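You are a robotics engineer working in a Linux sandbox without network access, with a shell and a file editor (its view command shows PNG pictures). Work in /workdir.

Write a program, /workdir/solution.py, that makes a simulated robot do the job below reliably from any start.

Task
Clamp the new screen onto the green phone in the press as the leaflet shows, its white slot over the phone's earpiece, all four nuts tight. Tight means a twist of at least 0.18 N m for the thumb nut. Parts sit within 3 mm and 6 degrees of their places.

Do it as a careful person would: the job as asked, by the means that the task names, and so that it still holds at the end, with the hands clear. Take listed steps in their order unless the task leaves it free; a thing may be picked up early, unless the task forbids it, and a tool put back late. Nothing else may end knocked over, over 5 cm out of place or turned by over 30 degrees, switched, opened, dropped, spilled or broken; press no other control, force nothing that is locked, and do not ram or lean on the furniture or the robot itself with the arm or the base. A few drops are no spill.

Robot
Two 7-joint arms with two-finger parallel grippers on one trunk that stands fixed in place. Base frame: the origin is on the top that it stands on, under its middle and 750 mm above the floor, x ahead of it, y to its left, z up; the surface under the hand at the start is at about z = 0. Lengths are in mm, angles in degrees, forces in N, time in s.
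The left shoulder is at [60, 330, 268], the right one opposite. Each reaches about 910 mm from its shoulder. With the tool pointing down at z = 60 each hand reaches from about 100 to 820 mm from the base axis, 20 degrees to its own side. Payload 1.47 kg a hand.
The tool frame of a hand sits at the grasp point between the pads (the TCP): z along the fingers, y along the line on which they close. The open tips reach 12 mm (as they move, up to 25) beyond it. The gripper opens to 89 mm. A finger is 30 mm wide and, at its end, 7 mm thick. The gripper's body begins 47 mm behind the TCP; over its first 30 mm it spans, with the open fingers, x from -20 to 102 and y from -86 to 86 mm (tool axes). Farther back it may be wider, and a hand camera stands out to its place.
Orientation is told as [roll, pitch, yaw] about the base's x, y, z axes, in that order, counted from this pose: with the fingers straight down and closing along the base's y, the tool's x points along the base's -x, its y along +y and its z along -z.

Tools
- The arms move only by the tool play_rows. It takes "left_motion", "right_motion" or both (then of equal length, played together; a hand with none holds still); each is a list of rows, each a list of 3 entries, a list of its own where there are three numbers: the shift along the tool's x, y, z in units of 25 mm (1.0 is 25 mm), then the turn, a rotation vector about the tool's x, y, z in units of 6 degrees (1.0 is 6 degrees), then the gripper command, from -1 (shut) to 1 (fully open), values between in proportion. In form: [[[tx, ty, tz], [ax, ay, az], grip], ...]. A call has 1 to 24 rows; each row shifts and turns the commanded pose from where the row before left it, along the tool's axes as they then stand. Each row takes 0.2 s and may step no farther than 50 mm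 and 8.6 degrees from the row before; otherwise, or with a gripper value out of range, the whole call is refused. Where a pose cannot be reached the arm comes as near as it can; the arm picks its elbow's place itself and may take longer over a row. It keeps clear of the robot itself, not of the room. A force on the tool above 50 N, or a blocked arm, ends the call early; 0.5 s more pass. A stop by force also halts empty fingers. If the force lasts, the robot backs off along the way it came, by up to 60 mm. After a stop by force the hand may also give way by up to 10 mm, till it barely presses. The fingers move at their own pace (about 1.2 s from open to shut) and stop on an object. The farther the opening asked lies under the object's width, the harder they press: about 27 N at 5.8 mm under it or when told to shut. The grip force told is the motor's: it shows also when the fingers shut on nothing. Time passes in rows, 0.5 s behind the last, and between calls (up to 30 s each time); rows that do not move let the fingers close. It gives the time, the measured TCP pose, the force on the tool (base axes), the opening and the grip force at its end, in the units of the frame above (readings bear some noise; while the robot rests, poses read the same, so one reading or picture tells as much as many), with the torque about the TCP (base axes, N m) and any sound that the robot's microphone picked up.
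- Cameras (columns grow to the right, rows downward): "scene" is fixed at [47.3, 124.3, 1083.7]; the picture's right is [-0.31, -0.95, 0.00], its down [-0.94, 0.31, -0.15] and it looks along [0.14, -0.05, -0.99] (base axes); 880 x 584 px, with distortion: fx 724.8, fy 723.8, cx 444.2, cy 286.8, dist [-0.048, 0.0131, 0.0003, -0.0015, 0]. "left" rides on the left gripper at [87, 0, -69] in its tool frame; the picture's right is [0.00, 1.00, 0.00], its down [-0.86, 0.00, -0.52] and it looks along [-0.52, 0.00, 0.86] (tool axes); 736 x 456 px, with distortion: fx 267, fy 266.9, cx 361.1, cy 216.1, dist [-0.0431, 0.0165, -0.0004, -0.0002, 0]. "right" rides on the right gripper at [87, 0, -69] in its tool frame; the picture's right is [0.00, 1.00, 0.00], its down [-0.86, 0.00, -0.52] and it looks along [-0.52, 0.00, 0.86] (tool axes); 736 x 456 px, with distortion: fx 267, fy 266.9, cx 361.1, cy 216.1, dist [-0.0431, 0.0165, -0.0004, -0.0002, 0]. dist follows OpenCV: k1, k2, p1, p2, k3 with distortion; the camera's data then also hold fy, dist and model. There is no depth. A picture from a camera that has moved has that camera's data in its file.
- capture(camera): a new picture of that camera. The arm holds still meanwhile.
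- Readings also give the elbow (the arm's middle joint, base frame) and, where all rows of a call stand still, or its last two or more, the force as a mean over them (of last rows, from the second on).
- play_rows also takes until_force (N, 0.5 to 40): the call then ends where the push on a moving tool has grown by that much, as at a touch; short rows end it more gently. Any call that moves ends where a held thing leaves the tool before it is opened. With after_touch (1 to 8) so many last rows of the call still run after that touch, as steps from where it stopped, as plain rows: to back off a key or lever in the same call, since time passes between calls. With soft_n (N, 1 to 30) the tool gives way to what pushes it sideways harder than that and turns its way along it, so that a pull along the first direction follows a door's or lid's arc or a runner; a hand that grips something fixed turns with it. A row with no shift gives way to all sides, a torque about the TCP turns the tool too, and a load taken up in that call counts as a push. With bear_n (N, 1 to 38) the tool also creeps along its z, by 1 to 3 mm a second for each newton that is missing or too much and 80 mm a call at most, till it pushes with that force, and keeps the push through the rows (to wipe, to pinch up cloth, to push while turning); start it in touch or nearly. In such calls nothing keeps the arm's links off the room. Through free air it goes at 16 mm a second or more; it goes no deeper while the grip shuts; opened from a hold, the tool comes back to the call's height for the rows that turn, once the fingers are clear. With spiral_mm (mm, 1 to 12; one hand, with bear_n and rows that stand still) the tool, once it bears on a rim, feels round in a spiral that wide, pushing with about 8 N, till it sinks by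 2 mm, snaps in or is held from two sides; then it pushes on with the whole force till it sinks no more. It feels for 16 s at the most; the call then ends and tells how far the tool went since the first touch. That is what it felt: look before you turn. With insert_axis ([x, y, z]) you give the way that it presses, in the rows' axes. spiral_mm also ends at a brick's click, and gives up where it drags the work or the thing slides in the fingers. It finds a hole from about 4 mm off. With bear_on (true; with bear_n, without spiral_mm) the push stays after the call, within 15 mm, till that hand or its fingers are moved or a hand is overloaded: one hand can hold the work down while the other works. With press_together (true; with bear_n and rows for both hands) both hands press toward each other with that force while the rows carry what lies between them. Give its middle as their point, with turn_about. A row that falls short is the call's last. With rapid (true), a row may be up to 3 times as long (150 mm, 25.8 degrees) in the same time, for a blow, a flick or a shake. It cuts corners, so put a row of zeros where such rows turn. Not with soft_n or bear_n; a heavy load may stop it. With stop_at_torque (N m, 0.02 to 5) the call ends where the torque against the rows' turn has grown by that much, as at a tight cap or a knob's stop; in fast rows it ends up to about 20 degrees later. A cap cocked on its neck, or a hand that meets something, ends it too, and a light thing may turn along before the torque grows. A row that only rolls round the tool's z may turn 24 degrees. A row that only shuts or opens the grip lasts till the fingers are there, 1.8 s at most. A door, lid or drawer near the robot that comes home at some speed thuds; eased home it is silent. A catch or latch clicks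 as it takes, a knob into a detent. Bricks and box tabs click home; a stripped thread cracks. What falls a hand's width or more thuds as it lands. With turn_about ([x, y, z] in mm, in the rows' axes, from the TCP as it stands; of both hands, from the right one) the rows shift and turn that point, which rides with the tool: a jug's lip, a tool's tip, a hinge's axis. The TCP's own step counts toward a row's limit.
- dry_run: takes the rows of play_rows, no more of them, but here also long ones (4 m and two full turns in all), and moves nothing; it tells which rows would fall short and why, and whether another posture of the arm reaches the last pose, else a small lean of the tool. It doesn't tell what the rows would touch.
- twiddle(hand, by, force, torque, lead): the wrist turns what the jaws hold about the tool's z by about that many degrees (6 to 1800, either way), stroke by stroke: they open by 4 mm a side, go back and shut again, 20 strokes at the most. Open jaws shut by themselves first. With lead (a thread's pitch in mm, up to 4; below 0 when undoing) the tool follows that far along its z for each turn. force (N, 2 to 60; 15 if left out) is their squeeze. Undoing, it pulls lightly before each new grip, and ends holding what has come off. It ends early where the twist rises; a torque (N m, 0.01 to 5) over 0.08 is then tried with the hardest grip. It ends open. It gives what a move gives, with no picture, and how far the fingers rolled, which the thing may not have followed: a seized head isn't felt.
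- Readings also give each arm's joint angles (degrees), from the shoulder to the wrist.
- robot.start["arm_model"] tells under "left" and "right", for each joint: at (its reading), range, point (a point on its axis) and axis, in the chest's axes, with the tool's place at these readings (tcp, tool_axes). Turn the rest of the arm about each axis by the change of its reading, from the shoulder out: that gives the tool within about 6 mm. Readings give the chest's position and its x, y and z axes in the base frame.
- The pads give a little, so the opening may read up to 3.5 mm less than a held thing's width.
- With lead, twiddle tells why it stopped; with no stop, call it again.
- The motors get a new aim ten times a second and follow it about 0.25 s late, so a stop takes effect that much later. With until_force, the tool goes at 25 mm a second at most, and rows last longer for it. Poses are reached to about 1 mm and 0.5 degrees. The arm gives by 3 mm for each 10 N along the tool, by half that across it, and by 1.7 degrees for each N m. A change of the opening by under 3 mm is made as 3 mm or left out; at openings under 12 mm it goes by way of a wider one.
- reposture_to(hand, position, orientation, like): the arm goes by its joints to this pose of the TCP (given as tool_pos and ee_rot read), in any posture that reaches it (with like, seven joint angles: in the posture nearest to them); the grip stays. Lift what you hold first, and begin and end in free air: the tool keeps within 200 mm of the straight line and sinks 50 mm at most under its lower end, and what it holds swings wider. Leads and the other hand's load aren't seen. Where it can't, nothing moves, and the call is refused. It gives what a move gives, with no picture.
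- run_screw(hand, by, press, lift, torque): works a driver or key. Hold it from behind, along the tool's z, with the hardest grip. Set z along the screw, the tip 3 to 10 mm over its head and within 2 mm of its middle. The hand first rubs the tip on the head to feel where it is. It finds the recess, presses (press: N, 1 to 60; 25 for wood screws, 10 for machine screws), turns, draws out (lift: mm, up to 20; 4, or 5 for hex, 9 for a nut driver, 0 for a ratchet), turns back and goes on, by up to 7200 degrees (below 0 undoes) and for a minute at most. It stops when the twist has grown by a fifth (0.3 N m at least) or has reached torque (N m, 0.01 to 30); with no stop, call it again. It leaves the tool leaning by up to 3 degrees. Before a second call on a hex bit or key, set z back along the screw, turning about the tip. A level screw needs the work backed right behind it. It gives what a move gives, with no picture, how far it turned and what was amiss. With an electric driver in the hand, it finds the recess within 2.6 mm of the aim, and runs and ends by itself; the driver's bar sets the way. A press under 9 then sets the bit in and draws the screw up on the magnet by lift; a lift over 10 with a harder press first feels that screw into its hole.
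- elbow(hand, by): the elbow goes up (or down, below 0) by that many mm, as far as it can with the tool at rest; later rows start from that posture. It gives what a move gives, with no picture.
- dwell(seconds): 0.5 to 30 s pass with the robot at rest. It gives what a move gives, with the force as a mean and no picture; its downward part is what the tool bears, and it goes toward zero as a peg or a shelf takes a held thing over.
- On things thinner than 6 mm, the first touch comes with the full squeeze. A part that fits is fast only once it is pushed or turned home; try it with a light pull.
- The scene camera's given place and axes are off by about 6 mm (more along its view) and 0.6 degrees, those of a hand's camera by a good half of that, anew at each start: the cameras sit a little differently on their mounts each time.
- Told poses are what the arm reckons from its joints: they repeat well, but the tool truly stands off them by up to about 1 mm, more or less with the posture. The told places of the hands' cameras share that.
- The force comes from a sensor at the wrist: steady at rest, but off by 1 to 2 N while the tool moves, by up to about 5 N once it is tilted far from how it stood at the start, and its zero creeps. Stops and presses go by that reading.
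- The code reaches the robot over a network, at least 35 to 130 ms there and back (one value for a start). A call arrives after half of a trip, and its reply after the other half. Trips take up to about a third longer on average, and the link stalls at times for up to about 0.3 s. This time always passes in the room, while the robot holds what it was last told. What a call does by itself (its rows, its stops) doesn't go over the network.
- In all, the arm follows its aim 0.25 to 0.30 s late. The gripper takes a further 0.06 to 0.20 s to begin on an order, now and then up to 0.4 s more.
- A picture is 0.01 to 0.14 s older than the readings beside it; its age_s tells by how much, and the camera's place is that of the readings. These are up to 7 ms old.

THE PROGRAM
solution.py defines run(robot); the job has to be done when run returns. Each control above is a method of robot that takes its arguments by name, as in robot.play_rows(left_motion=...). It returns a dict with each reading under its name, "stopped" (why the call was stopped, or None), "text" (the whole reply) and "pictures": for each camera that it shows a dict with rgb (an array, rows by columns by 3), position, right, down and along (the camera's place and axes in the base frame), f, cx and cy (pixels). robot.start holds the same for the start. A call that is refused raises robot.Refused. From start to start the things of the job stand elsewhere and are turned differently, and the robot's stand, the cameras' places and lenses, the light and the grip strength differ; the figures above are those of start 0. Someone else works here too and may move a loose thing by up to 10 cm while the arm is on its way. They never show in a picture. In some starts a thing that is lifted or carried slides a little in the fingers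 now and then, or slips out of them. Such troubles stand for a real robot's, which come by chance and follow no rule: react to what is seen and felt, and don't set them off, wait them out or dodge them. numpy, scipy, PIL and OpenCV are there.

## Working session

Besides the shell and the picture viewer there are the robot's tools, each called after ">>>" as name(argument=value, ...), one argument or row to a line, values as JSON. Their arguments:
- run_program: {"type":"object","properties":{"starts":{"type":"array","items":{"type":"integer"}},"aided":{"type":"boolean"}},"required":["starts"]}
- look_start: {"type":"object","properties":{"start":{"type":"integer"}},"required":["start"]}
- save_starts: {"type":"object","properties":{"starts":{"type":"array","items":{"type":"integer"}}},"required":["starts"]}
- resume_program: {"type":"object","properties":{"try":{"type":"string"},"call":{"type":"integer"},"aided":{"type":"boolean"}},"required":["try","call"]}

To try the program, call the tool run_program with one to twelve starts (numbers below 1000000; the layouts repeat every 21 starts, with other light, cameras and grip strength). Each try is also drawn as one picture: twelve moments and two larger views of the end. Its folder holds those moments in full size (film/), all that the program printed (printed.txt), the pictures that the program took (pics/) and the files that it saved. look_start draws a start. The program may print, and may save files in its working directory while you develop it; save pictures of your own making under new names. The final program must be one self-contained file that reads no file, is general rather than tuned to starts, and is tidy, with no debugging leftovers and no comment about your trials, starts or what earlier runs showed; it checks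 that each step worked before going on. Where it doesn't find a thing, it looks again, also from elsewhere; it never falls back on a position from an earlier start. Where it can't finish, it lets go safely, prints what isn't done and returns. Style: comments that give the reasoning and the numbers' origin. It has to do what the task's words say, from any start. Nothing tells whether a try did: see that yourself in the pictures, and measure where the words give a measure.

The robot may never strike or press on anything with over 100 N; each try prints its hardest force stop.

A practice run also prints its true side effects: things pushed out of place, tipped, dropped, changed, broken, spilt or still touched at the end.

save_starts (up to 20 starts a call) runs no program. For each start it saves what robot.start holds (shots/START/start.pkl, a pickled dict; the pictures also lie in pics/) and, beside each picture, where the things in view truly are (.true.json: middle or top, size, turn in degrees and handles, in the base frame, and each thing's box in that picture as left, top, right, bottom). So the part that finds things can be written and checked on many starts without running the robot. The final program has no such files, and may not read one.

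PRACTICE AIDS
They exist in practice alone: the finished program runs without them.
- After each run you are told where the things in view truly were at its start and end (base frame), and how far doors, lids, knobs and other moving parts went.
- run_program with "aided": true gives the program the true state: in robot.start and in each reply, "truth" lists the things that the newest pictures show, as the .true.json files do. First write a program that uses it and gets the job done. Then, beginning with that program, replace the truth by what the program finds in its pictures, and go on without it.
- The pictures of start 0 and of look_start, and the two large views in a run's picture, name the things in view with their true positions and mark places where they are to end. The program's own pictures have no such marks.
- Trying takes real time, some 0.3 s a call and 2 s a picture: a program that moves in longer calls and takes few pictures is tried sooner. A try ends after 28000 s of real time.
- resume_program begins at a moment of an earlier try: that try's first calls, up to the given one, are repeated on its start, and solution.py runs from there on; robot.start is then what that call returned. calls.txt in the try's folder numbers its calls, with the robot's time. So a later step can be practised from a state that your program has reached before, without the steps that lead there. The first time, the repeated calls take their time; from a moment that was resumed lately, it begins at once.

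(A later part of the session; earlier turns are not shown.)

```bash
cd /workdir; cat src/i_planner.py src/j_errand.py src/k_job.py; cat dev/tail.py dev/build.sh dev/sum.sh dev/nt.sh dev/calls.py dev/resume.py dev/replay.py dev/pics.py
```

```text
class Planner:
    """Chooses the next part's trip: right to its seat, or by way of the table where no hand can make that."""

    def __init__(self, bench):
        self.bench, self.spoilt = bench, set()

    def handicap(self, key):
        """Where one of an arm's plans has proved out of reach, its others at that spot are suspect too."""
        return np.inf if key in self.spoilt else 1.5 * sum(other[:2] == key[:2] for other in self.spoilt)

    def direct_plans(self, part, pose=None):
        """The plans that take a part, from where it is or from `pose`, right to a seat."""
        bench, trial = self.bench, part if pose is None else Part(part.kind, pose)
        room, goals = bench.room(part), [(seat, pose, 0) for seat, pose in bench.goals(part.kind)]
        return [plan for arm in bench.arms
                for plan in pair_up(arm, trial, pick_options(arm, trial, room, bench.rail_yaw, plain=True), goals, room)]

    def way_for(self, plan):
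        return find_way(plan, self.bench.room(plan.part))

    def first_workable(self, plans, limit=np.inf, also=lambda plan: True):
        plans = sorted((plan._replace(cost=plan.cost + self.handicap(plan.key)) for plan in plans), key=lambda plan: plan.cost)
        return next((plan for plan in plans[:16] if plan.cost < limit and also(plan) and self.way_for(plan)), None)

    def table_plans(self, part, picks, away_from=()):
        """For one free spot after the other, the plans that lay the part down there."""
        bench = self.bench
        heights = stamp(bench.heights(part), away_from)
        room, shoulders = Room(heights), [arm.links.shoulder for arm in bench.arms]
        for x, y in itertools.islice(free_spots(part.kind, heights, part.pose, bench.press.pose, shoulders), 16):
            goals = [(None, upright(x, y, yaw) @ tilt, cost) for tilt, cost in rightings(part.kind, part.pose) for yaw in ROUND]
            free = room.headroom(room.wide, underside(part.kind) * (1, 1, 0), np.array([goal[1] for goal in goals])) > -1
            yield [plan for arm in picks for plan in pair_up(arm, part, picks[arm], list(itertools.compress(goals, free)), room)]

    def any_picks(self, part, room):
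        return {arm: [pick for pick in pick_options(arm, part, room, self.bench.rail_yaw, plain=False)
                      if pick.key not in self.spoilt][:8] for arm in self.bench.arms}

    def relay_plan(self, part, limit, away_from=()):
        """A plan that lays a part down where a hand can take it on to its seat at less than that cost."""
        @functools.lru_cache(maxsize=None)
        def leads_on(x, y, yaw):
            return any(onward.cost < limit for onward in self.direct_plans(part, upright(x, y, yaw)))

        def useful(plan):
            return limit == np.inf or lean_of(plan.goal) > 1 or leads_on(*plan.goal[:2, 3], round(yaw_of(plan.goal)))
        picks = {arm: [pick for pick in picks if pick.cost < limit + 1]
                 for arm, picks in self.any_picks(part, self.bench.room(part)).items()}
        found = (self.first_workable(plans, limit + 2, useful) for plans in self.table_plans(part, picks, away_from))
        return next(filter(None, found), None) if any(picks.values()) else None

    def clearing_plan(self, part):
        """A plan that moves a neighbour without which a part could be grasped."""
        for other in self.bench.parts:
            # The screen and the washers are thin, and better left on their stand and their rail.
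            if (other is not part and other.seat is None and other.kind not in ('press', 'screen', 'washer')
                    and apart(other.pose, part.pose)[0] < 160):
                if any(pick.cost < 7 for picks in self.any_picks(part, self.bench.room(part, other)).values() for pick in picks):
                    plan = self.relay_plan(other, np.inf, [(Shape().solid(prism(disc(220), 0, 1)), part.pose)])
                    if plan:
                        return plan
        return None

    def choose(self, kind):
        """The easiest way to get on with that kind. Costs under 4 are those of relaxed postures with room to spare."""
        parts = self.bench.loose(kind)
        direct = [plan for part in parts for plan in self.direct_plans(part)]
        for limit in (4, 7, 12):
            plans = itertools.chain((self.first_workable(direct, limit),),
                                    (self.relay_plan(part, limit - 0.5) for part in parts if part.relays < 2 or limit == 12),
                                    (self.clearing_plan(part) for part in parts if limit == 7 and not direct))
            plan = next(filter(None, plans), None)
            if plan:
                return plan
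        return self.first_workable(direct)


# --------------------------------------------------------------------------------------
# One part's trip.
# --------------------------------------------------------------------------------------

class Errand:
    """Fetches a part by a plan and sets it down. `held` is the part's pose in the tool frame."""

    def __init__(self, planner, plan):
        self.planner, self.bench, self.plan = planner, planner.bench, plan
        self.arm, self.part, self.kind, self.width = plan.arm, plan.part, plan.part.kind, plan.grasp.width
        self.held, self.way = inverse(plan.grasp.tool), None

    @property
    def in_hand(self):
        """The pads give, so a part reads up to 3.5 mm narrow; empty fingers go on to 8 mm under it."""
        return -4.5 < self.arm.opening - self.width < 2.5 and self.arm.asked < self.width

    @property
    def goal(self):
        """The plan's goal, as the press was last seen."""
        if self.plan.seat is None:
            return self.plan.goal
        return min((pose for seat, pose in self.bench.goals(self.kind) if seat == self.plan.seat),
                   key=lambda pose: apart(pose, self.plan.goal)[1])

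    def tool_for(self, pose, lift=0.0):
        return raised(pose, lift) @ inverse(self.held)

    def height_left(self):
        return (self.arm.pose @ self.held)[2, 3] - self.goal[2, 3]

    def fetch(self):
        bench, arm, part = self.bench, self.arm, self.part
        bench.use(arm)
        arm.set_opening(self.plan.opening)
        arm.travel(backed(self.tool_for(part.pose), HOVER), self.plan.posture, bench.room())
        bench.follow(part, arm.look())
        self.way = self.planner.way_for(self.plan)
        if self.way is None or not arm.can_follow([self.tool_for(part.pose), *self.way, self.tool_for(self.goal)]):
            raise OutOfReach(f'the {arm.side} arm could not carry the {self.kind} that way')
        arm.move(backed(self.tool_for(part.pose), 24))
        bench.follow(part, arm.look())
        arm.move(self.tool_for(part.pose), step=4, until_force=6)
        arm.set_opening(self.width - 8)
        note('grip', arm.opening - self.width, arm.reading('wrist_force'))
        if not self.in_hand:
            raise Setback(f'the fingers did not get hold of the {self.kind}')
        # Closing has pushed the part to the middle, so its place in the hand is measured now.
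        view = arm.look()
        part.pose = shift(*(view.tool[:3, 1] * -(inverse(view.tool) @ part.pose @ self.plan.grasp.tool)[1, 3])) @ part.pose
        bench.follow(part, view)
        self.held = inverse(view.tool) @ part.pose

    def look(self):
        """Measures the part in the fingers, and the press under it."""
        if not self.in_hand:
            raise Setback(f'the {self.kind} slipped out of the fingers')
        view = self.arm.look()
        self.part.pose = view.tool @ self.held
        pose, agree = fit_edges(self.kind, self.part.pose, [view], (), (1, 1, 1, 2, 2, 1))
        note('held', untwist(inverse(view.tool) @ pose @ inverse(self.held)), agree)
        if agree < 0.2:
            raise Setback(f'the {self.kind} has slid in the fingers')
        if self.plan.seat is not None:
            self.bench.follow_press(view)

    def carry(self):
        self.arm.move(*self.way)
        self.look()

    def lower(self, height, force, step):
        """Goes down to that height over the goal, or till something touches; tells how much height is left.

        A stop takes a quarter of a second to act, and adds 4 N for each mm of the rows' length.
        """
        self.arm.attempt(self.tool_for(self.goal, height), step=step, until_force=force)
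        note('down', untwist(inverse(self.goal) @ self.arm.pose @ self.held), self.arm.reading('wrist_force'), self.arm.readings['stopped'])
        if not self.in_hand:
            raise Setback(f'the {self.kind} slipped out of the fingers')
        return self.height_left()

    def feel_round(self, force, width):
        self.arm.play(self.arm.rows([self.arm.aim] * 2, 1, 1), bear_n=force, spiral_mm=width)
        self.arm.aim = self.arm.pose
        note('spiral', untwist(inverse(self.goal) @ self.arm.pose @ self.held), self.arm.readings['stopped'])

    def insert(self):
        """Brings the part down over its peg or studs, or in between the stops."""
        arm, kind = self.arm, self.kind
        entry, gap = ENTRY[kind] - SEATS[kind][0][2], drop_gap(kind)
        arm.move(self.tool_for(self.goal, entry + 5), step=15)
        self.look()
        note('miss', untwist(inverse(self.goal) @ self.part.pose))
        arm.move(self.tool_for(self.goal, entry + 1.5))
        if kind in ('pad', 'phone', 'screen', 'plate'):
            # The stops' chamfers lead these in; once past them, a part may drop the rest.
            for force in (5, 10, 15):
                if self.lower(gap or -1.5, force, 3) < gap + 2.5:
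                    return
            if self.height_left() < entry - 4:
                return
        else:
            # The pegs and studs end in a narrow tip of 2 mm, and a part often lands on the step under it.
            # Pushed hard there, a washer or a nut would tilt in the fingers and jam.
            home = THREAD + 0.7 if kind == 'nut' else gap + 1.5
            for force, width in ((3, 2), (4, 3), (6, 4)):
                if self.height_left() > entry - 3.5 and self.lower(entry - 5, 2, 0.7) > max(entry - 3.5, home):
                    self.feel_round(force + 3 * (kind in ('stop', 'bar')), width)
                if self.height_left() < home or self.lower(gap or -1.5, 2 * force - 2, 1.5) < home:
                    return
        raise Setback(f'the {kind} does not go down into its place')

    def withdraw(self):
        self.arm.set_opening(self.width + 10)
        self.arm.move(backed(self.arm.aim, HOVER))

    def set_down(self):
        bench, arm, part = self.bench, self.arm, self.part
        if self.plan.seat is None:
            self.lower(drop_gap(self.kind) or -1.5, 4, 3)
            part.relays += 1
        else:
            self.insert()
        part.pose = self.goal
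        if self.kind == 'nut' and self.plan.seat is not None:
            part.pose = raised(part.pose, THREAD - twiddle(arm, 1800, 0.06) * PITCH / 360)
        self.withdraw()
        view = arm.look()
        part.seat = self.plan.seat
        if part.seat is not None:
            bench.follow_press(view)
        pose, agree = fit_edges(self.kind, part.pose, [view], bench.others(part), (1, 1, 1, 1, 1, 2))
        note('placed', untwist(inverse(part.pose) @ pose), agree)
        if self.kind != 'stop':
            bench.follow(part, view) if agree > 0.4 else None
        if self.kind == 'screen' and part.seat is not None:
            settle_screen(bench, arm, part)

    def abandon(self):
        """Lays a part that is still held on the table, lets go and gets the hand clear."""
        planner, arm, part = self.planner, self.arm, self.part
        arm.aim = arm.pose
        if self.in_hand:
            arm.attempt(raised(arm.aim, max(OVER_STUDS - (arm.aim @ self.held)[2, 3], 0)))
            part.pose = arm.aim @ self.held
            picks = {arm: [Pick(0, (), self.plan.grasp._replace(tool=inverse(self.held)), self.width, arm.joints)]}
            plan = next(filter(None, map(planner.first_workable, planner.table_plans(part, picks))), None)
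            note('LAY DOWN', plan and place_of(plan.goal))
            if plan:
                self.plan = plan
                arm.attempt(*planner.way_for(plan))
                arm.attempt(self.tool_for(plan.goal, -2), step=4, until_force=4)
        arm.set_opening(max(arm.asked, self.width + 10))
        arm.attempt(backed(arm.aim, HOVER))


# --------------------------------------------------------------------------------------
# The screen, the nuts, and the job as a whole.
# --------------------------------------------------------------------------------------

def settle_screen(bench, arm, screen):
    """The phone's rim leaves the screen half a millimetre a side, so it often lands with an edge on
    the rim. The fingertips bear lightly on it and rub it round in small circles till it has dropped in."""
    goal = raised(bench.seated('phone')[0].pose, HEIGHT['phone'])
    arm.set_opening(30)
    on_glass = min((goal @ turn(z=yaw) @ DOWN @ shift(z=-tip_reach(30)) for yaw in (0, 180)), key=lambda pose: apart(pose, arm.aim)[1])
    arm.move(raised(on_glass, 5))
    arm.play(arm.rows([arm.aim] * 6, 1, 1), bear_n=3)
    arm.aim = arm.pose
    note('touch', untwist(inverse(on_glass) @ arm.pose), arm.reading('wrist_force'), arm.readings['stopped'], truth(arm, 'new screen'))
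    for _ in range(2):
        middle = arm.aim
        arm.play(arm.rows([middle @ shift(*at) for at in (*disc(6, sides=10), *disc(6, sides=10), (0, 0), (0, 0), (0, 0))], 4, 1), bear_n=3)
        arm.aim = arm.pose
        note('rubbed', untwist(inverse(on_glass) @ arm.pose), arm.reading('wrist_force'), arm.readings['stopped'])
        arm.robot.capture(camera=arm.side)
    arm.move(backed(arm.aim, HOVER))
    view = arm.look()
    bench.follow_press(view)
    pose, agree = fit_edges('screen', raised(goal, -2), [view], bench.others(screen, *bench.seated('phone')), (1, 1, 1, 1, 1, 2))
    note('settled', untwist(inverse(raised(goal, -2)) @ pose), agree, truth(arm, 'new screen'))


def twiddle(arm, most, torque):
    """Turns a nut down till its twist reaches the torque, or by `most` degrees; tells how far the fingers rolled."""
    rolled = 0.0
    for _ in range(4):
        stopped = arm.call('twiddle', hand=arm.side, by=max(most - rolled, 10), lead=PITCH, torque=torque)
        rolled += arm.readings['fingers rolled']
        note('twiddle', arm.readings['fingers rolled'], arm.pose[2, 3] - tip_reach(28), stopped)
        if stopped or rolled > most - 30:
            break
    arm.aim, arm.asked = arm.pose, arm.opening
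    return rolled


def tighten(bench, nut):
    tools = np.array([nut.pose @ upright(0, 0, yaw, TIPS['nut'] + 1.5) @ DOWN @ shift(z=-tip_reach(WIDTH['nut'])) for yaw in ROUND])
    tools = tools[bench.room(nut).fits(tools, WIDTH['nut'], 6, tight=True)]
    _, _, arm, tool, posture = min((strain + 2 * arm.parked + abs(posture[6] - arm.joints[6]) / 300, k, arm, tool, posture)
                                   for arm in bench.arms for k, (tool, posture, strain) in enumerate(zip(tools, *arm.approaches(tools))))
    tool = inverse(nut.pose) @ tool
    bench.use(arm)
    arm.set_opening(WIDTH['nut'] + 12)
    arm.travel(backed(nut.pose @ tool, 40), posture, bench.room())
    view = arm.look()
    bench.follow_press(view)
    pose, agree = fit_edges('nut', nut.pose, [view], bench.others(nut), (0.3, 0.3, 3, 0, 0, 0), (6, 4, 3, 2, 1.5, 1.5))
    note('NUT', nut.seat, untwist(inverse(nut.pose) @ pose), pose[2, 3], agree)
    arm.move(nut.pose @ tool, step=5, until_force=6)
    rolled = twiddle(arm, 1440, 0.25)
    nut.pose = raised(nut.pose, max(-rolled * PITCH / 360, SEATS['nut'][0][2] - nut.pose[2, 3]))
    arm.move(backed(arm.aim, 40))
    arm.look()


def run(robot):
    bench = Bench(robot)
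    bench.first_survey()
    assemble(bench)


def assemble(bench):
    planner, setbacks = Planner(bench), 0
    for kind in SEATS:
        while len(bench.seated(kind)) < KIT[kind]:
            note('SNAP', snap(bench))
            plan = planner.choose(kind)
            if plan is None or setbacks >= 6:
                note('NO PLAN', kind)
                return
            note('PLAN', plan.part.kind, plan.arm.side, place_of(plan.part.pose), plan.seat, plan.cost, plan.posture)
            errand = Errand(planner, plan)
            try:
                errand.fetch()
                errand.carry()
                errand.set_down()
            except OutOfReach as setback:
                note('SETBACK', setback)
                planner.spoilt.add(plan.key)
                setbacks += 0.3
            except Setback as setback:
                note('SETBACK', setback)
                setbacks += 1
                last = place_of(errand.arm.pose if errand.arm.asked < errand.width else plan.part.pose)
                note('RESCUE at', last, truth(errand.arm, plan.part.kind))
                errand.abandon()
                bench.look_around(last)
                note('RESCUE seen', truth(bench.arms[bench.arms[0].parked], plan.part.kind))
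                note('SNAP', snap(bench))
                bench.survey()
    note('SNAP', snap(bench))
    for _ in range(2):
        for nut in sorted(bench.seated('nut'), key=lambda nut: (nut.seat % 2, nut.seat)):
            tighten(bench, nut)
    for arm in bench.arms:
        arm.park(bench.room())
    note('DONE')


# ---- development only: logging ----
import pickle as _pickle, time as _time, traceback as _tb
_LOG = []
def _fmt(v):
    if isinstance(v, (np.ndarray, list, tuple)):
        return '[' + ' '.join(_fmt(x) for x in v) + ']'
    if isinstance(v, (float, np.floating)):
        return ('%.2f' if abs(v) < 1 else '%.1f' if abs(v) < 20 else '%.0f') % v
    return str(v)[:110]
_NOTES = []
def note(*a):
    _NOTES.append('%d ' % (len(_LOG) + _BASE) + ' '.join(_fmt(v) for v in a))
def truth(arm, name):
    return [(t['centre'], t['yaw'], t.get('tilt'), t['foot_top_z']) for t in arm.readings.get('truth', []) if name in t['name']]
def _strip(r):
    r = dict(r)
    if r.get('pictures'):
        r['pictures'] = {c: {k: v for k, v in p.items() if k != 'rgb'} for c, p in r['pictures'].items()}
    return r
class _Rec:
    def __init__(s, robot):
        s._r, s.start, s.Refused = robot, robot.start, robot.Refused
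    def __getattr__(s, name):
        def f(**k):
            try:
                r = getattr(s._r, name)(**k)
            except s.Refused as e:
                _LOG.append((name, k, str(e))); note('REFUSED', name, e); raise
            _LOG.append((name, k, _strip(r)))
            if r.get('sound') or 'sound' in r['text']: note('SOUND', r.get('sound'))
            if r.get('stopped') and 'changed by as much' not in r['stopped']: note('STOP', name, r['stopped'][15:] if r['stopped'].startswith('stopped in row') else r['stopped'])
            return r
        return f
_SNAPS = {}
def snap(b):
    n = sum(not isinstance(l[2], str) for l in _LOG) + _BASE
    _SNAPS[n] = _pickle.dumps(dict(
        readings=_strip(b.arms[0].readings), fixed=__import__('zlib').compress(b.fixed.astype(np.float16).tobytes()), rail_yaw=b.rail_yaw,
        parts=[dict(vars(p)) for p in b.parts], supports={k: (v[0].corners, v[1]) for k, v in b.supports.items()},
        arms=[dict(mount=dict(vars(a.mount)), skew=a.skew, asked=a.asked, aim=a.aim, parked=a.parked) for a in b.arms]))
    return n
def unsnap(robot, data):
    d = _pickle.loads(data)
    robot.start = {**d['readings'], **{k: v for k, v in robot.start.items() if k != 'pictures'}}
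    b = Bench(robot)
    b.fixed = np.frombuffer(__import__('zlib').decompress(d['fixed']), np.float16).astype(np.float32).reshape(b.fixed.shape)
    b.rail_yaw = d['rail_yaw']
    for v in d['parts']:
        b.parts.append(Part(v['kind'], v['pose'])); vars(b.parts[-1]).update(v)
    b.press = b.loose('press')[0]
    for k, (cs, pose) in d['supports'].items():
        b.supports[k] = (functools.reduce(Shape.solid, cs, Shape()), pose)
    for a, v in zip(b.arms, d['arms']):
        vars(a.mount).update(v.pop('mount')); vars(a).update(v)
    return b
_BASE, _DATA = 0, None
#RESUME
_run = run
def run(robot):
    t = _time.process_time()
    try:
        _run(_Rec(robot)) if _DATA is None else resumed(unsnap(_Rec(robot), __import__('base64').b64decode(_DATA)))
    except Exception:
        _NOTES.append(_tb.format_exc()); print('CRASH', _tb.format_exc()[-150:])
    finally:
        if type(robot).__name__ != 'Replay':
            _pickle.dump((_strip(robot.start), _LOG), open('rec.pkl', 'wb'))
            _pickle.dump(_SNAPS, open('snaps.pkl', 'wb'))
            open('notes.txt', 'w').write('\n'.join(_NOTES) + '\ncpu %.0f\n' % (_time.process_time() - t))
#!/bin/bash
# build.sh dev  -> with logging; build.sh -> final (note() lines removed)
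cd /workdir
if [ "$1" = dev ]; then cat src/*.py dev/tail.py > solution.py
else cat src/*.py | grep -v '^ *note(' > solution.py; fi
python3 -m py_compile solution.py && wc -l solution.py
#!/bin/bash
# sum.sh RUN : setbacks and last lines of each try of that run
for d in /workdir/runs/$1_start*; do echo "== $(basename $d) $(tail -1 $d/calls.txt) $(tail -1 $d/notes.txt) refused $(grep -c REFUSED $d/notes.txt)"
awk '/ PLAN /{p=$1" "$3" "$4} /SETBACK|NO PLAN|LAY DOWN|SOUND|Error|left the tool|DONE|SLID|RESCUE|50 N|blocked/{print "  ["p"] "substr($0,1,120)}' $d/notes.txt | head -${2:-14}; done
#!/bin/bash
# nt.sh RUN from to : notes in that range of calls
awk -v a=$2 -v b=$3 '$1>=a && $1<=b' /workdir/runs/$1/notes.txt | grep -v '^    \|STOP play_rows . (.* it sank' | sed 's/stopped in row.*//; s/ 0\.00 0\.00 0\.00//' | cut -c1-140
import pickle,sys,glob,numpy as np
run=glob.glob(f'/workdir/runs/{sys.argv[1]}*')[0]
S,L=pickle.load(open(run+'/rec.pkl','rb'));a,b=int(sys.argv[2]),int(sys.argv[3])
r1=lambda v:np.round(v,1).tolist()
for i,(n,k,r) in list(enumerate(L,1))[a-1:b]:
    h=k.get('hand') or k.get('camera') or ('left' if 'left_motion' in k else 'right')
    arg={x:(len(v) if 'motion' in x else r1(v) if isinstance(v,list) else v) for x,v in k.items() if x!='hand'}
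    if isinstance(r,str) or 'time_s' not in r: print(i,n,arg,r if isinstance(r,str) else '');continue
    print(i,n,h[0],arg,'t',r['time_s'],r[h+'_tool_pos'],r[h+'_ee_rot'],'w',r[h+'_gripper_width'],r[h+'_finger_force'],'F',r[h+'_wrist_force'],*(['q',np.round(r[h+'_joint angles']).astype(int).tolist()] if len(sys.argv)>4 else []),(r['stopped'] or '')[:70])
# resume.py RUN_startS CALL [exp.py] : builds solution.py that goes on from that snapshot (exp.py defines resumed(bench))
import sys,pickle,base64,glob
S=pickle.load(open(f'/workdir/runs/{sys.argv[1]}/snaps.pkl','rb'));n=int(sys.argv[2])
exp=open(sys.argv[3]).read() if len(sys.argv)>3 else 'def resumed(bench):\n    assemble(bench)\n'
src=''.join(open(f).read() for f in sorted(glob.glob('/workdir/src/*.py')))
open('/workdir/solution.py','w').write(src+open('/workdir/dev/tail.py').read().replace('#RESUME',f'_BASE, _DATA = {n}, {base64.b64encode(S[n])!r}\n'+exp))
from lib import *
import lib
class End(BaseException): pass
class Replay:
    """Gives back a recorded run's replies; raises End at call `upto`."""
    class Refused(Exception): pass
    def __init__(s,run,upto=10**9):
        s.dir=glob.glob(f'/workdir/runs/{run}*')[0] if '_' not in run else '/workdir/runs/'+run
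        s.start,s.log=pickle.load(open(s.dir+'/rec.pkl','rb'));s.i=0;s.upto=upto;s.truth=None
        for c,p in s.start['pictures'].items(): p['rgb']=s.pic(0,c)
    def pic(s,n,c):
        if n:
            fs=sorted((f for f in os.listdir(s.dir+'/pics') if f.endswith('.png') and not f.startswith('000')),key=lambda f:int(f.split('_')[0]))
            f=fs[sum(l[0]=='capture' for l in s.log[:n])-1];assert c in f
        else: f=f'000_{c}.png'
        return np.ascontiguousarray(cv2.imread(f'{s.dir}/pics/{f}')[...,::-1])
    def reply(s,i):
        n,k,r=s.log[i-1]
        if n=='capture': r=dict(r,pictures={c:dict(p,rgb=s.pic(i,c)) for c,p in r['pictures'].items()})
        return r
    def __getattr__(s,name):
        def f(**k):
            if s.i>=min(len(s.log),s.upto): raise End
            n,k0,r=s.log[s.i]
            if n!=name: print('DIVERGED at',s.i+1,n,name);raise End
            s.i+=1
            if isinstance(r,str): raise s.Refused(r)
            s.truth=r.get('truth',s.truth)
            return s.reply(s.i)
        return f
def locals_at_end(f):
    """runs f; on any exception gives {function name: locals}"""
    import traceback
    try: f()
    except BaseException as e:
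        tb=e.__traceback__;out={}
        while tb: out[tb.tb_frame.f_code.co_name]=tb.tb_frame.f_locals;tb=tb.tb_next
        print('ended by',type(e).__name__,e);return out
def bench_at(run,n):
    """the bench of that snapshot (n as in the SNAP note), and a function that gives the view of a call"""
    import zlib
    R=Replay(run);d=pickle.loads(pickle.load(open(R.dir+'/snaps.pkl','rb'))[n]);R.start={**d['readings'],**R.start} if 'arm_model' not in R.start else R.start
    b=Bench(R);b.fixed=np.frombuffer(zlib.decompress(d['fixed']),np.float16).astype(np.float32).reshape(b.fixed.shape);b.rail_yaw=d['rail_yaw']
    for v in d['parts']: b.parts.append(Part(v['kind'],v['pose']));vars(b.parts[-1]).update(v)
    b.press=b.loose('press')[0]
    for k,(cs,pose) in d['supports'].items(): b.supports[k]=(functools.reduce(Shape.solid,cs,Shape()),pose)
    b.arms[0].readings.update(d['readings'])
    for a,v in zip(b.arms,d['arms']): vars(a.mount).update(v.pop('mount'));vars(a).update(v)
    def view(i):
        c=R.log[i-1][1]['camera'];w=next(l[2][c+'_gripper_width'] for l in R.log[i-1::-1] if isinstance(l[2],dict) and 'time_s' in l[2])
        return View(R.reply(i)['pictures'][c],b.arms[c=='left'].mount,w)
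    return b,view,R
# pics.py RUN half call call ... : crops round the fingertips of those captures -> /tmp/v.png
from replay import *
R=Replay(sys.argv[1]);h=int(sys.argv[2]);ims=[]
for n in map(int,sys.argv[3:]):
    while R.log[n-1][0]!='capture': n+=1
    c=R.log[n-1][1]['camera'];im=R.pic(n,c)[...,::-1]
    if h: im=np.pad(im,((200,200),(200,200),(0,0)))[200+230-h:200+230+h,200+361-h:200+361+h];im=cv2.resize(im,(400,400),interpolation=cv2.INTER_CUBIC)
    im=np.ascontiguousarray(im);cv2.putText(im,str(n),(5,20),0,.7,(0,255,0),2);ims.append(im)
w=4 if h else 2
while len(ims)%w: ims.append(ims[0]*0)
cv2.imwrite('/tmp/v.png',np.vstack([np.hstack(ims[i:i+w]) for i in range(0,len(ims),w)]))
```

```bash
cd /workdir; dev/sum.sh 027 20; ls runs/027_start131 runs/027_start131/film; cat runs/027_start131/printed.txt | head -30
```

```text
== 027_start131 601 1601.0 s reposture_to cpu 52 refused 8
  [102 stop left] 107 SETBACK the stop is not where it was
  [102 stop left] 107 RESCUE at [272 514 0.00] [[[389 308 24] -90 0 [14.0 33]] [[279 509 10.0] 74 0 [0.00 19.0]] [[323 442 24] 91 0 [14.0 
  [102 stop left] 115 RESCUE seen [[[389 308 24] -90 0 [14.0 33]] [[279 509 10.0] 74 0 [0.00 19.0]] [[323 442 24] 91 0 [14.0 33]] [[388 44
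  [287 bar right] 300 SETBACK there is no free way for the right hand
  [300 bar right] 308 SETBACK there is no free way for the right hand
  [531 nut left] 609 DONE
== 027_start132 724 1766.7 s reposture_to cpu 66 refused 0
  [117 stop left] 122 SETBACK the stop is not where it was
  [117 stop left] 122 RESCUE at [158 16.0 0.00] [[[271 6.0 24] 167 0 [14.0 33]] [[335 -8.0 24] -103 0 [14.0 33]] [[174 16.0 10.0] 147 0 [0
  [117 stop left] 130 RESCUE seen [[[271 6.0 24] 167 0 [14.0 33]] [[335 -8.0 24] -103 0 [14.0 33]] [[174 16.0 10.0] 147 0 [0.00 19.0]] [[3
  [259 plate left] 276 STOP play_rows 8 (left hand): the held thing left the tool; the commanded pose is now the measured one
  [259 plate left] 276 SETBACK the left hand did not get where it should (stopped in row 8 (left hand): the held thing left the tool; the c
  [259 plate left] 276 RESCUE at [374 276 50] [[[393 347 11.0] -24 13 [0.00 23]]]
  [259 plate left] 285 RESCUE seen [[[393 347 11.0] -24 13 [0.00 23]]]
  [369 bar left] 388 SETBACK the bar does not go down into its place
  [369 bar left] 388 RESCUE at [326 104 69] [[[310 25 44] -102 0 [38 50]] [[327 104 44] -102 0 [38 51]]]
  [369 bar left] 389 LAY DOWN [458 32 0.00]
  [369 bar left] 401 RESCUE seen [[[310 25 44] -102 0 [38 50]] [[460 32 6.0] -133 0 [0.00 12.0]]]
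  [568 nut right] 584 STOP play_rows 13 (right hand): the held thing left the tool; the commanded pose is now the measured one
  [568 nut right] 584 SETBACK the right hand did not get where it should (stopped in row 13 (right hand): the held thing left the tool; th
  [568 nut right] 584 RESCUE at [461 -5.0 58] [[[262 37 63] 89 0 [55 71]]]
  [568 nut right] 593 RESCUE seen [[[262 37 63] 89 0 [55 71]]]
  [639 nut right] 724 DONE
== 027_start133 272 406.4 s dry_run cpu 29 refused 0
  [255 bar left] 260 SETBACK the left arm could not carry the bar that way
  [260 bar left] 266 SETBACK the left arm could not carry the bar that way
  [266 bar left] 272 SETBACK the left arm could not carry the bar that way
  [272 PLAN bar] 272 NO PLAN bar
== 027_start134 700 1411.0 s capture cpu 67 refused 0
  [47 stop right] 54 SETBACK the stop is not where it was
  [47 stop right] 54 RESCUE at [189 64 0.00] [[[180 5.0 10.0] 69 0 [0.00 19.0]] [[327 217 24] -174 0 [14.0 33]] [[260 463 10.0] 73 0 [0.00
  [47 stop right] 63 RESCUE seen [[[169 -33 10.0] 68 0 [0.00 19.0]] [[327 217 24] -174 0 [14.0 33]] [[260 463 10.0] 73 0 [0.00 19.0]] [[18
  [107 stop left] 125 STOP play_rows 2 (left hand): the force on the tool passed its limit at 50 N (the readings are from after the stop);
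  [107 stop left] 125 spiral [-0.23 -0.98 -3.5 0.32 -0.19 -0.13] stopped in row 2 (left hand): the force on the tool passed its limit at 5
  [433 nut left] 444 STOP play_rows 8 (left hand): the held thing left the tool; the commanded pose is now the measured one
  [433 nut left] 444 SETBACK the left hand did not get where it should (stopped in row 8 (left hand): the held thing left the tool; the c
  [433 nut left] 444 RESCUE at [357 47 58] [[[404 252 63] 50 0 [55 71]]]
  [433 nut left] 453 RESCUE seen [[[404 252 63] 50 0 [55 71]]]
  [516 nut left] 531 SETBACK the nut is not where it was
  [516 nut left] 531 RESCUE at [386 -53 29] [[[404 252 63] 50 0 [55 71]]]
  [516 nut left] 532 LAY DOWN [366 142 0.00]
  [516 nut left] 544 RESCUE seen [[[404 252 63] 50 0 [55 71]]]
  [567 nut left] 579 SETBACK the nut is not where it was
  [567 nut left] 579 RESCUE at [367 144 30] [[[404 252 63] 50 0 [55 71]]]
  [567 nut left] 580 LAY DOWN [366 142 0.00]
  [567 nut left] 592 RESCUE seen [[[404 252 63] 50 0 [55 71]]]
  [614 nut left] 628 SETBACK the nut is not where it was
  [614 nut left] 628 RESCUE at [366 142 30] [[[404 252 63] 50 0 [55 71]]]
  [614 nut left] 629 LAY DOWN [366 142 0.00]
== 027_start136 438 846.9 s capture cpu 36 refused 0
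  [438 PLAN nut] 438 NO PLAN nut
== 027_start138 774 2041.7 s reposture_to cpu 151 refused 8
  [315 washer left] 333 SETBACK the washer does not go down into its place
  [315 washer left] 333 RESCUE at [184 -162 85] [[[242 -297 12.0] -90 0 [10.0 14.0]] [[186 -163 66] -72 4 [63 69]] [[342 -297 12.0] -90 0 [1
  [315 washer left] 334 LAY DOWN [280 -124 0.00]
  [315 washer left] 353 RESCUE seen [[[242 -297 12.0] -90 0 [10.0 14.0]] [[283 -125 2.0] -76 0 [0.00 4.0]] [[342 -297 12.0] -90 0 [10.0 14.0
  [378 washer right] 387 STOP play_rows 1 (right hand): the held thing left the tool; the commanded pose is now the measured one
  [378 washer right] 387 SETBACK the fingers did not get hold of the washer
  [378 washer right] 387 RESCUE at [284 -126 28] [[[242 -297 12.0] -90 0 [10.0 14.0]] [[281 -122 2.0] -71 0 [0.00 4.0]] [[342 -297 12.0] -90 
  [378 washer right] 397 RESCUE seen [[[242 -297 12.0] -90 0 [10.0 14.0]] [[276 -120 2.0] -71 0 [0.00 4.0]] [[342 -297 12.0] -90 0 [10.0 14.0
  [460 washer left] 478 SETBACK the washer does not go down into its place
  [460 washer left] 478 RESCUE at [114 -59 83] [[[116 -59 66] -74 7 [63 70]] [[193 -67 52] -74 0 [50 54]] [[184 -162 52] -126 0 [50 54]] [[3
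  [460 washer left] 479 LAY DOWN [158 34 0.00]
  [460 washer left] 498 RESCUE seen [[[160 34 2.0] -73 0 [0.00 4.0]] [[193 -67 52] -74 0 [50 54]] [[184 -162 52] -126 0 [50 54]] [[392 -297 
  [650 nut left] 668 STOP play_rows 5 (left hand): the held thing left the tool; the commanded pose is now the measured one
  [650 nut left] 668 SETBACK the left hand did not get where it should (stopped in row 5 (left hand): the held thing left the tool; the c
  [650 nut left] 668 RESCUE at [288 -169 58] [[[358 -200 8.0] 44 180 [0.00 16.0]]]
  [650 nut left] 677 RESCUE seen [[[358 -200 8.0] 44 180 [0.00 16.0]]]
== 027_start139 398 621.2 s capture cpu 61 refused 4
  [323 washer right] 342 SETBACK the right hand did not get where it should (None)
  [323 washer right] 342 RESCUE at [268 325 50] [[[280 246 52] -81 0 [50 54]] [[267 325 52] -81 0 [50 54]] [[375 262 52] -81 0 [50 54]] [[392
  [323 washer right] 357 RESCUE seen [[[280 246 52] -81 0 [50 54]] [[267 325 52] -81 0 [50 54]] [[375 262 52] -81 0 [50 54]] [[392 3.0 12.0] 
  [402 PLAN washer] 402 NO PLAN washer
== 027_start140 575 1433.9 s reposture_to cpu 49 refused 1
  [215 screen left] 218 SETBACK the screen is not where it was
  [215 screen left] 218 RESCUE at [354 480 12.0] [[[395 256 24] 79 0 [20 28]] [[360 481 13.0] -94 0 [12.0 14.0]]]
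  [215 screen left] 226 RESCUE seen [[[395 256 24] 79 0 [20 28]] [[360 481 13.0] -94 0 [12.0 14.0]]]
  [488 nut right] 576 DONE
== 027_start141 234 354.5 s capture cpu 32 refused 0
  [23 stop left] 30 SETBACK the stop is not where it was
  [23 stop left] 30 RESCUE at [390 -99 0.00] [[[414 -145 10.0] -164 0 [0.00 19.0]] [[190 364 10.0] 165 0 [0.00 19.0]] [[75 164 10.0] -177
  [23 stop left] 38 RESCUE seen [[[421 -166 10.0] -164 0 [0.00 19.0]] [[190 364 10.0] 165 0 [0.00 19.0]] [[75 164 10.0] -177 0 [0.00 19.0
  [234 PLAN phone] 234 NO PLAN phone
== 027_start143 640 1779.3 s reposture_to cpu 55 refused 4
  [64 stop right] 69 SETBACK the stop is not where it was
  [64 stop right] 69 RESCUE at [160 56 0.00] [[[386 199 24] -101 0 [14.0 33]] [[50 236 10.0] -170 0 [0.00 19.0]] [[153 62 10.0] -65 0 [0.0
  [64 stop right] 77 RESCUE seen [[[386 199 24] -101 0 [14.0 33]] [[50 236 10.0] -170 0 [0.00 19.0]] [[153 62 10.0] -65 0 [0.00 19.0]] [[1
  [164 stop right] 174 SETBACK there is no free way for the right hand
  [510 nut right] 521 STOP play_rows 8 (right hand): the held thing left the tool; the commanded pose is now the measured one
  [510 nut right] 521 SETBACK the right hand did not get where it should (stopped in row 8 (right hand): the held thing left the tool; the
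  [510 nut right] 521 RESCUE at [269 -33 58] [[[277 204 63] 157 0 [55 71]]]
  [510 nut right] 530 RESCUE seen [[[277 204 63] 157 0 [55 71]]]
  [555 nut right] 644 DONE
== 027_start144 544 789.6 s capture cpu 50 refused 12
  [63 stop right] 73 SETBACK there is no free way for the right hand
  [317 bar left] 337 SETBACK the bar does not go down into its place
  [317 bar left] 337 RESCUE at [298 337 69] [[[298 339 44] -92 0 [38 50]] [[301 418 44] -92 0 [38 50]]]
  [317 bar left] 338 LAY DOWN [390 264 0.00]
  [317 bar left] 350 RESCUE seen [[[389 266 6.0] -32 0 [0.00 12.0]] [[301 418 44] -92 0 [38 50]]]
  [395 washer right] 414 SETBACK the right hand did not get where it should (None)
  [395 washer right] 414 RESCUE at [251 341 50] [[[192 103 12.0] -90 0 [10.0 14.0]] [[242 103 12.0] -90 0 [10.0 14.0]] [[250 340 52] -62 0 [5
  [395 washer right] 429 RESCUE seen [[[192 103 12.0] -90 0 [10.0 14.0]] [[242 103 12.0] -90 0 [10.0 14.0]] [[250 340 52] -62 0 [50 54]] [[34
  [491 washer right] 516 SETBACK the right hand did not get where it should (None)
  [491 washer right] 516 RESCUE at [251 341 50] [[[250 340 56] -76 0 [54 58]] [[346 337 52] -32 0 [50 54]] [[250 340 52] -60 0 [50 54]] [[349
  [491 washer right] 531 RESCUE seen [[[250 340 56] -76 0 [54 58]] [[346 337 52] -32 0 [50 54]] [[250 340 52] -60 0 [50 54]] [[349 417 52] -3
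  [556 PLAN washer] 556 NO PLAN washer
== 027_start146 226 356.2 s dry_run cpu 39 refused 8
  [67 stop right] 77 SETBACK there is no free way for the right hand
  [77 stop right] 86 SETBACK there is no free way for the right hand
  [125 stop right] 134 SETBACK the right arm could not carry the stop that way
  [134 stop left] 143 SETBACK the left arm could not carry the stop that way
  [143 stop left] 149 SETBACK the left arm could not carry the stop that way
  [149 phone left] 161 STOP play_rows 5 (left hand): the held thing left the tool; the commanded pose is now the measured one
  [149 phone left] 161 SETBACK the left hand did not get where it should (stopped in row 5 (left hand): the held thing left the tool; the c
  [149 phone left] 161 RESCUE at [252 481 55] [[[170 460 4.0] -21 0 [0.00 8.0]]]
  [149 phone left] 170 RESCUE seen [[[170 460 4.0] -21 0 [0.00 8.0]]]
  [216 stop left] 222 SETBACK the left arm could not carry the stop that way
  [222 stop left] 228 SETBACK the left arm could not carry the stop that way
  [228 stop left] 234 SETBACK the left arm could not carry the stop that way
  [234 PLAN stop] 234 NO PLAN stop
runs/027_start131:
calls.txt
film
film.png
notes.txt
pics
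printed.txt
rec.pkl
snaps.pkl
solution.py

runs/027_start131/film:
00_0s.png
01_40s.png
02_99s.png
03_142s.png
04_199s.png
05_281s.png
06_427s.png
07_590s.png
08_907s.png
09_1103s.png
10_1364s.png
11_1601s.png
```

```bash
cd /workdir; dev/nt.sh 027_start140 420 600 | grep -v 'press\|follow\|held\|STOP twiddle\|SNAP'
```

```text
421 down [0.38 0.04 9.2 -0.09 0.04 0.18] [-0.50 -0.20 0.30] None
422 down [0.14 -0.30 2.1 -0.09 0.04 -0.32] [-0.60 -0.10 0.30] None
425 placed [-0.00 -0.17 -0.23 0.03 0.11 0.00] 0.68
425 PLAN nut left [376 -65 0.00] 2 0.61 [53 25 -1.7 120 1.2 35 50]
434 grip -0.40 [-0.70 0.10 0.70]
439 miss [0.09 0.29 15.2 0.19 -0.20 0.14]
441 down [-0.51 -0.19 6.3 -0.11 -0.10 -0.06] [0.40 -0.60 -2.0] 
442 twiddle 1090 60 None
443 twiddle 710 56 None
446 placed [0.33 0.43 -0.39 -0.20 0.11 0.02] 0.91
446 PLAN nut left [286 -59 0.00] 1 0.74 [60 16.8 -0.02 133 0.01 30 -90]
455 grip 0.00 [-0.50 -0.20 0.70]
460 miss [-0.20 0.99 15.5 -0.18 0.25 0.14]
462 down [-0.08 -0.02 7.1 -0.10 -0.29 0.14] [-0.20 0.30 -0.50] 
463 twiddle 840 63 None
464 twiddle 598 60 None
465 twiddle 362 59 None
468 placed [-0.51 -0.38 -0.29 0.16 -0.18 0.00] 0.87
468 PLAN nut left [564 -68 0.00] 3 0.79 [40 47 -2.1 82 2.0 51 -83]
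477 grip -1.2 [-0.70 0.40 0.90]
482 miss [-0.40 0.04 15.5 0.08 -0.12 0.07]
484 down [0.19 0.31 6.7 -0.17 0.03 0.07] [-0.10 0.10 -1.8] 
485 twiddle 60 68 the grip shut on nothing
488 placed [0.01 0.65 0.01 -0.16 -0.02 0.00] 0.26
488 PLAN nut right [139 55 0.00] 0 1.2 [79 8.8 -0.16 145 0.05 26 -42]
501 grip -0.80 [1.1 1.3 0.70]
506 miss [-1.1 -0.33 15.4 0.16 -0.26 -0.17]
508 down [-0.51 0.06 8.7 -0.02 0.44 0.34] [0.80 1.3 -0.10] 
509 twiddle 930 63 None
510 twiddle 870 61 None
513 placed [0.22 -0.32 -0.14 0.18 0.06 0.01] 0.89
516 NUT 0 [0.02 0.02 -0.53] 56 0.96
518 twiddle 830 59 the twist at the wrist rose to the torque asked for
523 NUT 2 [-0.18 -0.31 -0.89 0.00 0.00 -0.00] 56 0.85
525 twiddle 366 61 it turns too hard, or the strokes slip, at about 0.24 N m
531 NUT 1 [0.49 0.01 -0.52] 56 0.80
533 twiddle 362 61 the twist at the wrist rose to the torque asked for
542 NUT 3 [0.00 0.01 -0.05 0.00 0.00 -0.00] 63 0.24
544 twiddle 0.00 68 the jaws are shut, and hold nothing
549 NUT 0 [-0.01 0.25 -1.1] 54 0.80
551 twiddle 1.0 60 the twist at the wrist rose to the torque asked for
557 NUT 2 [-0.19 -0.16 -1.4] 54 0.74
559 twiddle 34 61 the twist at the wrist rose to the torque asked for
564 NUT 1 [-0.04 0.05 -0.27] 55 0.85
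566 twiddle 17.0 62 the twist at the wrist rose to the torque asked for
571 NUT 3 [0.01 -0.01 -1.00 0.00 0.00 -0.00] 62 0.22
573 twiddle 0.00 68 the jaws are shut, and hold nothing
576 DONE
```

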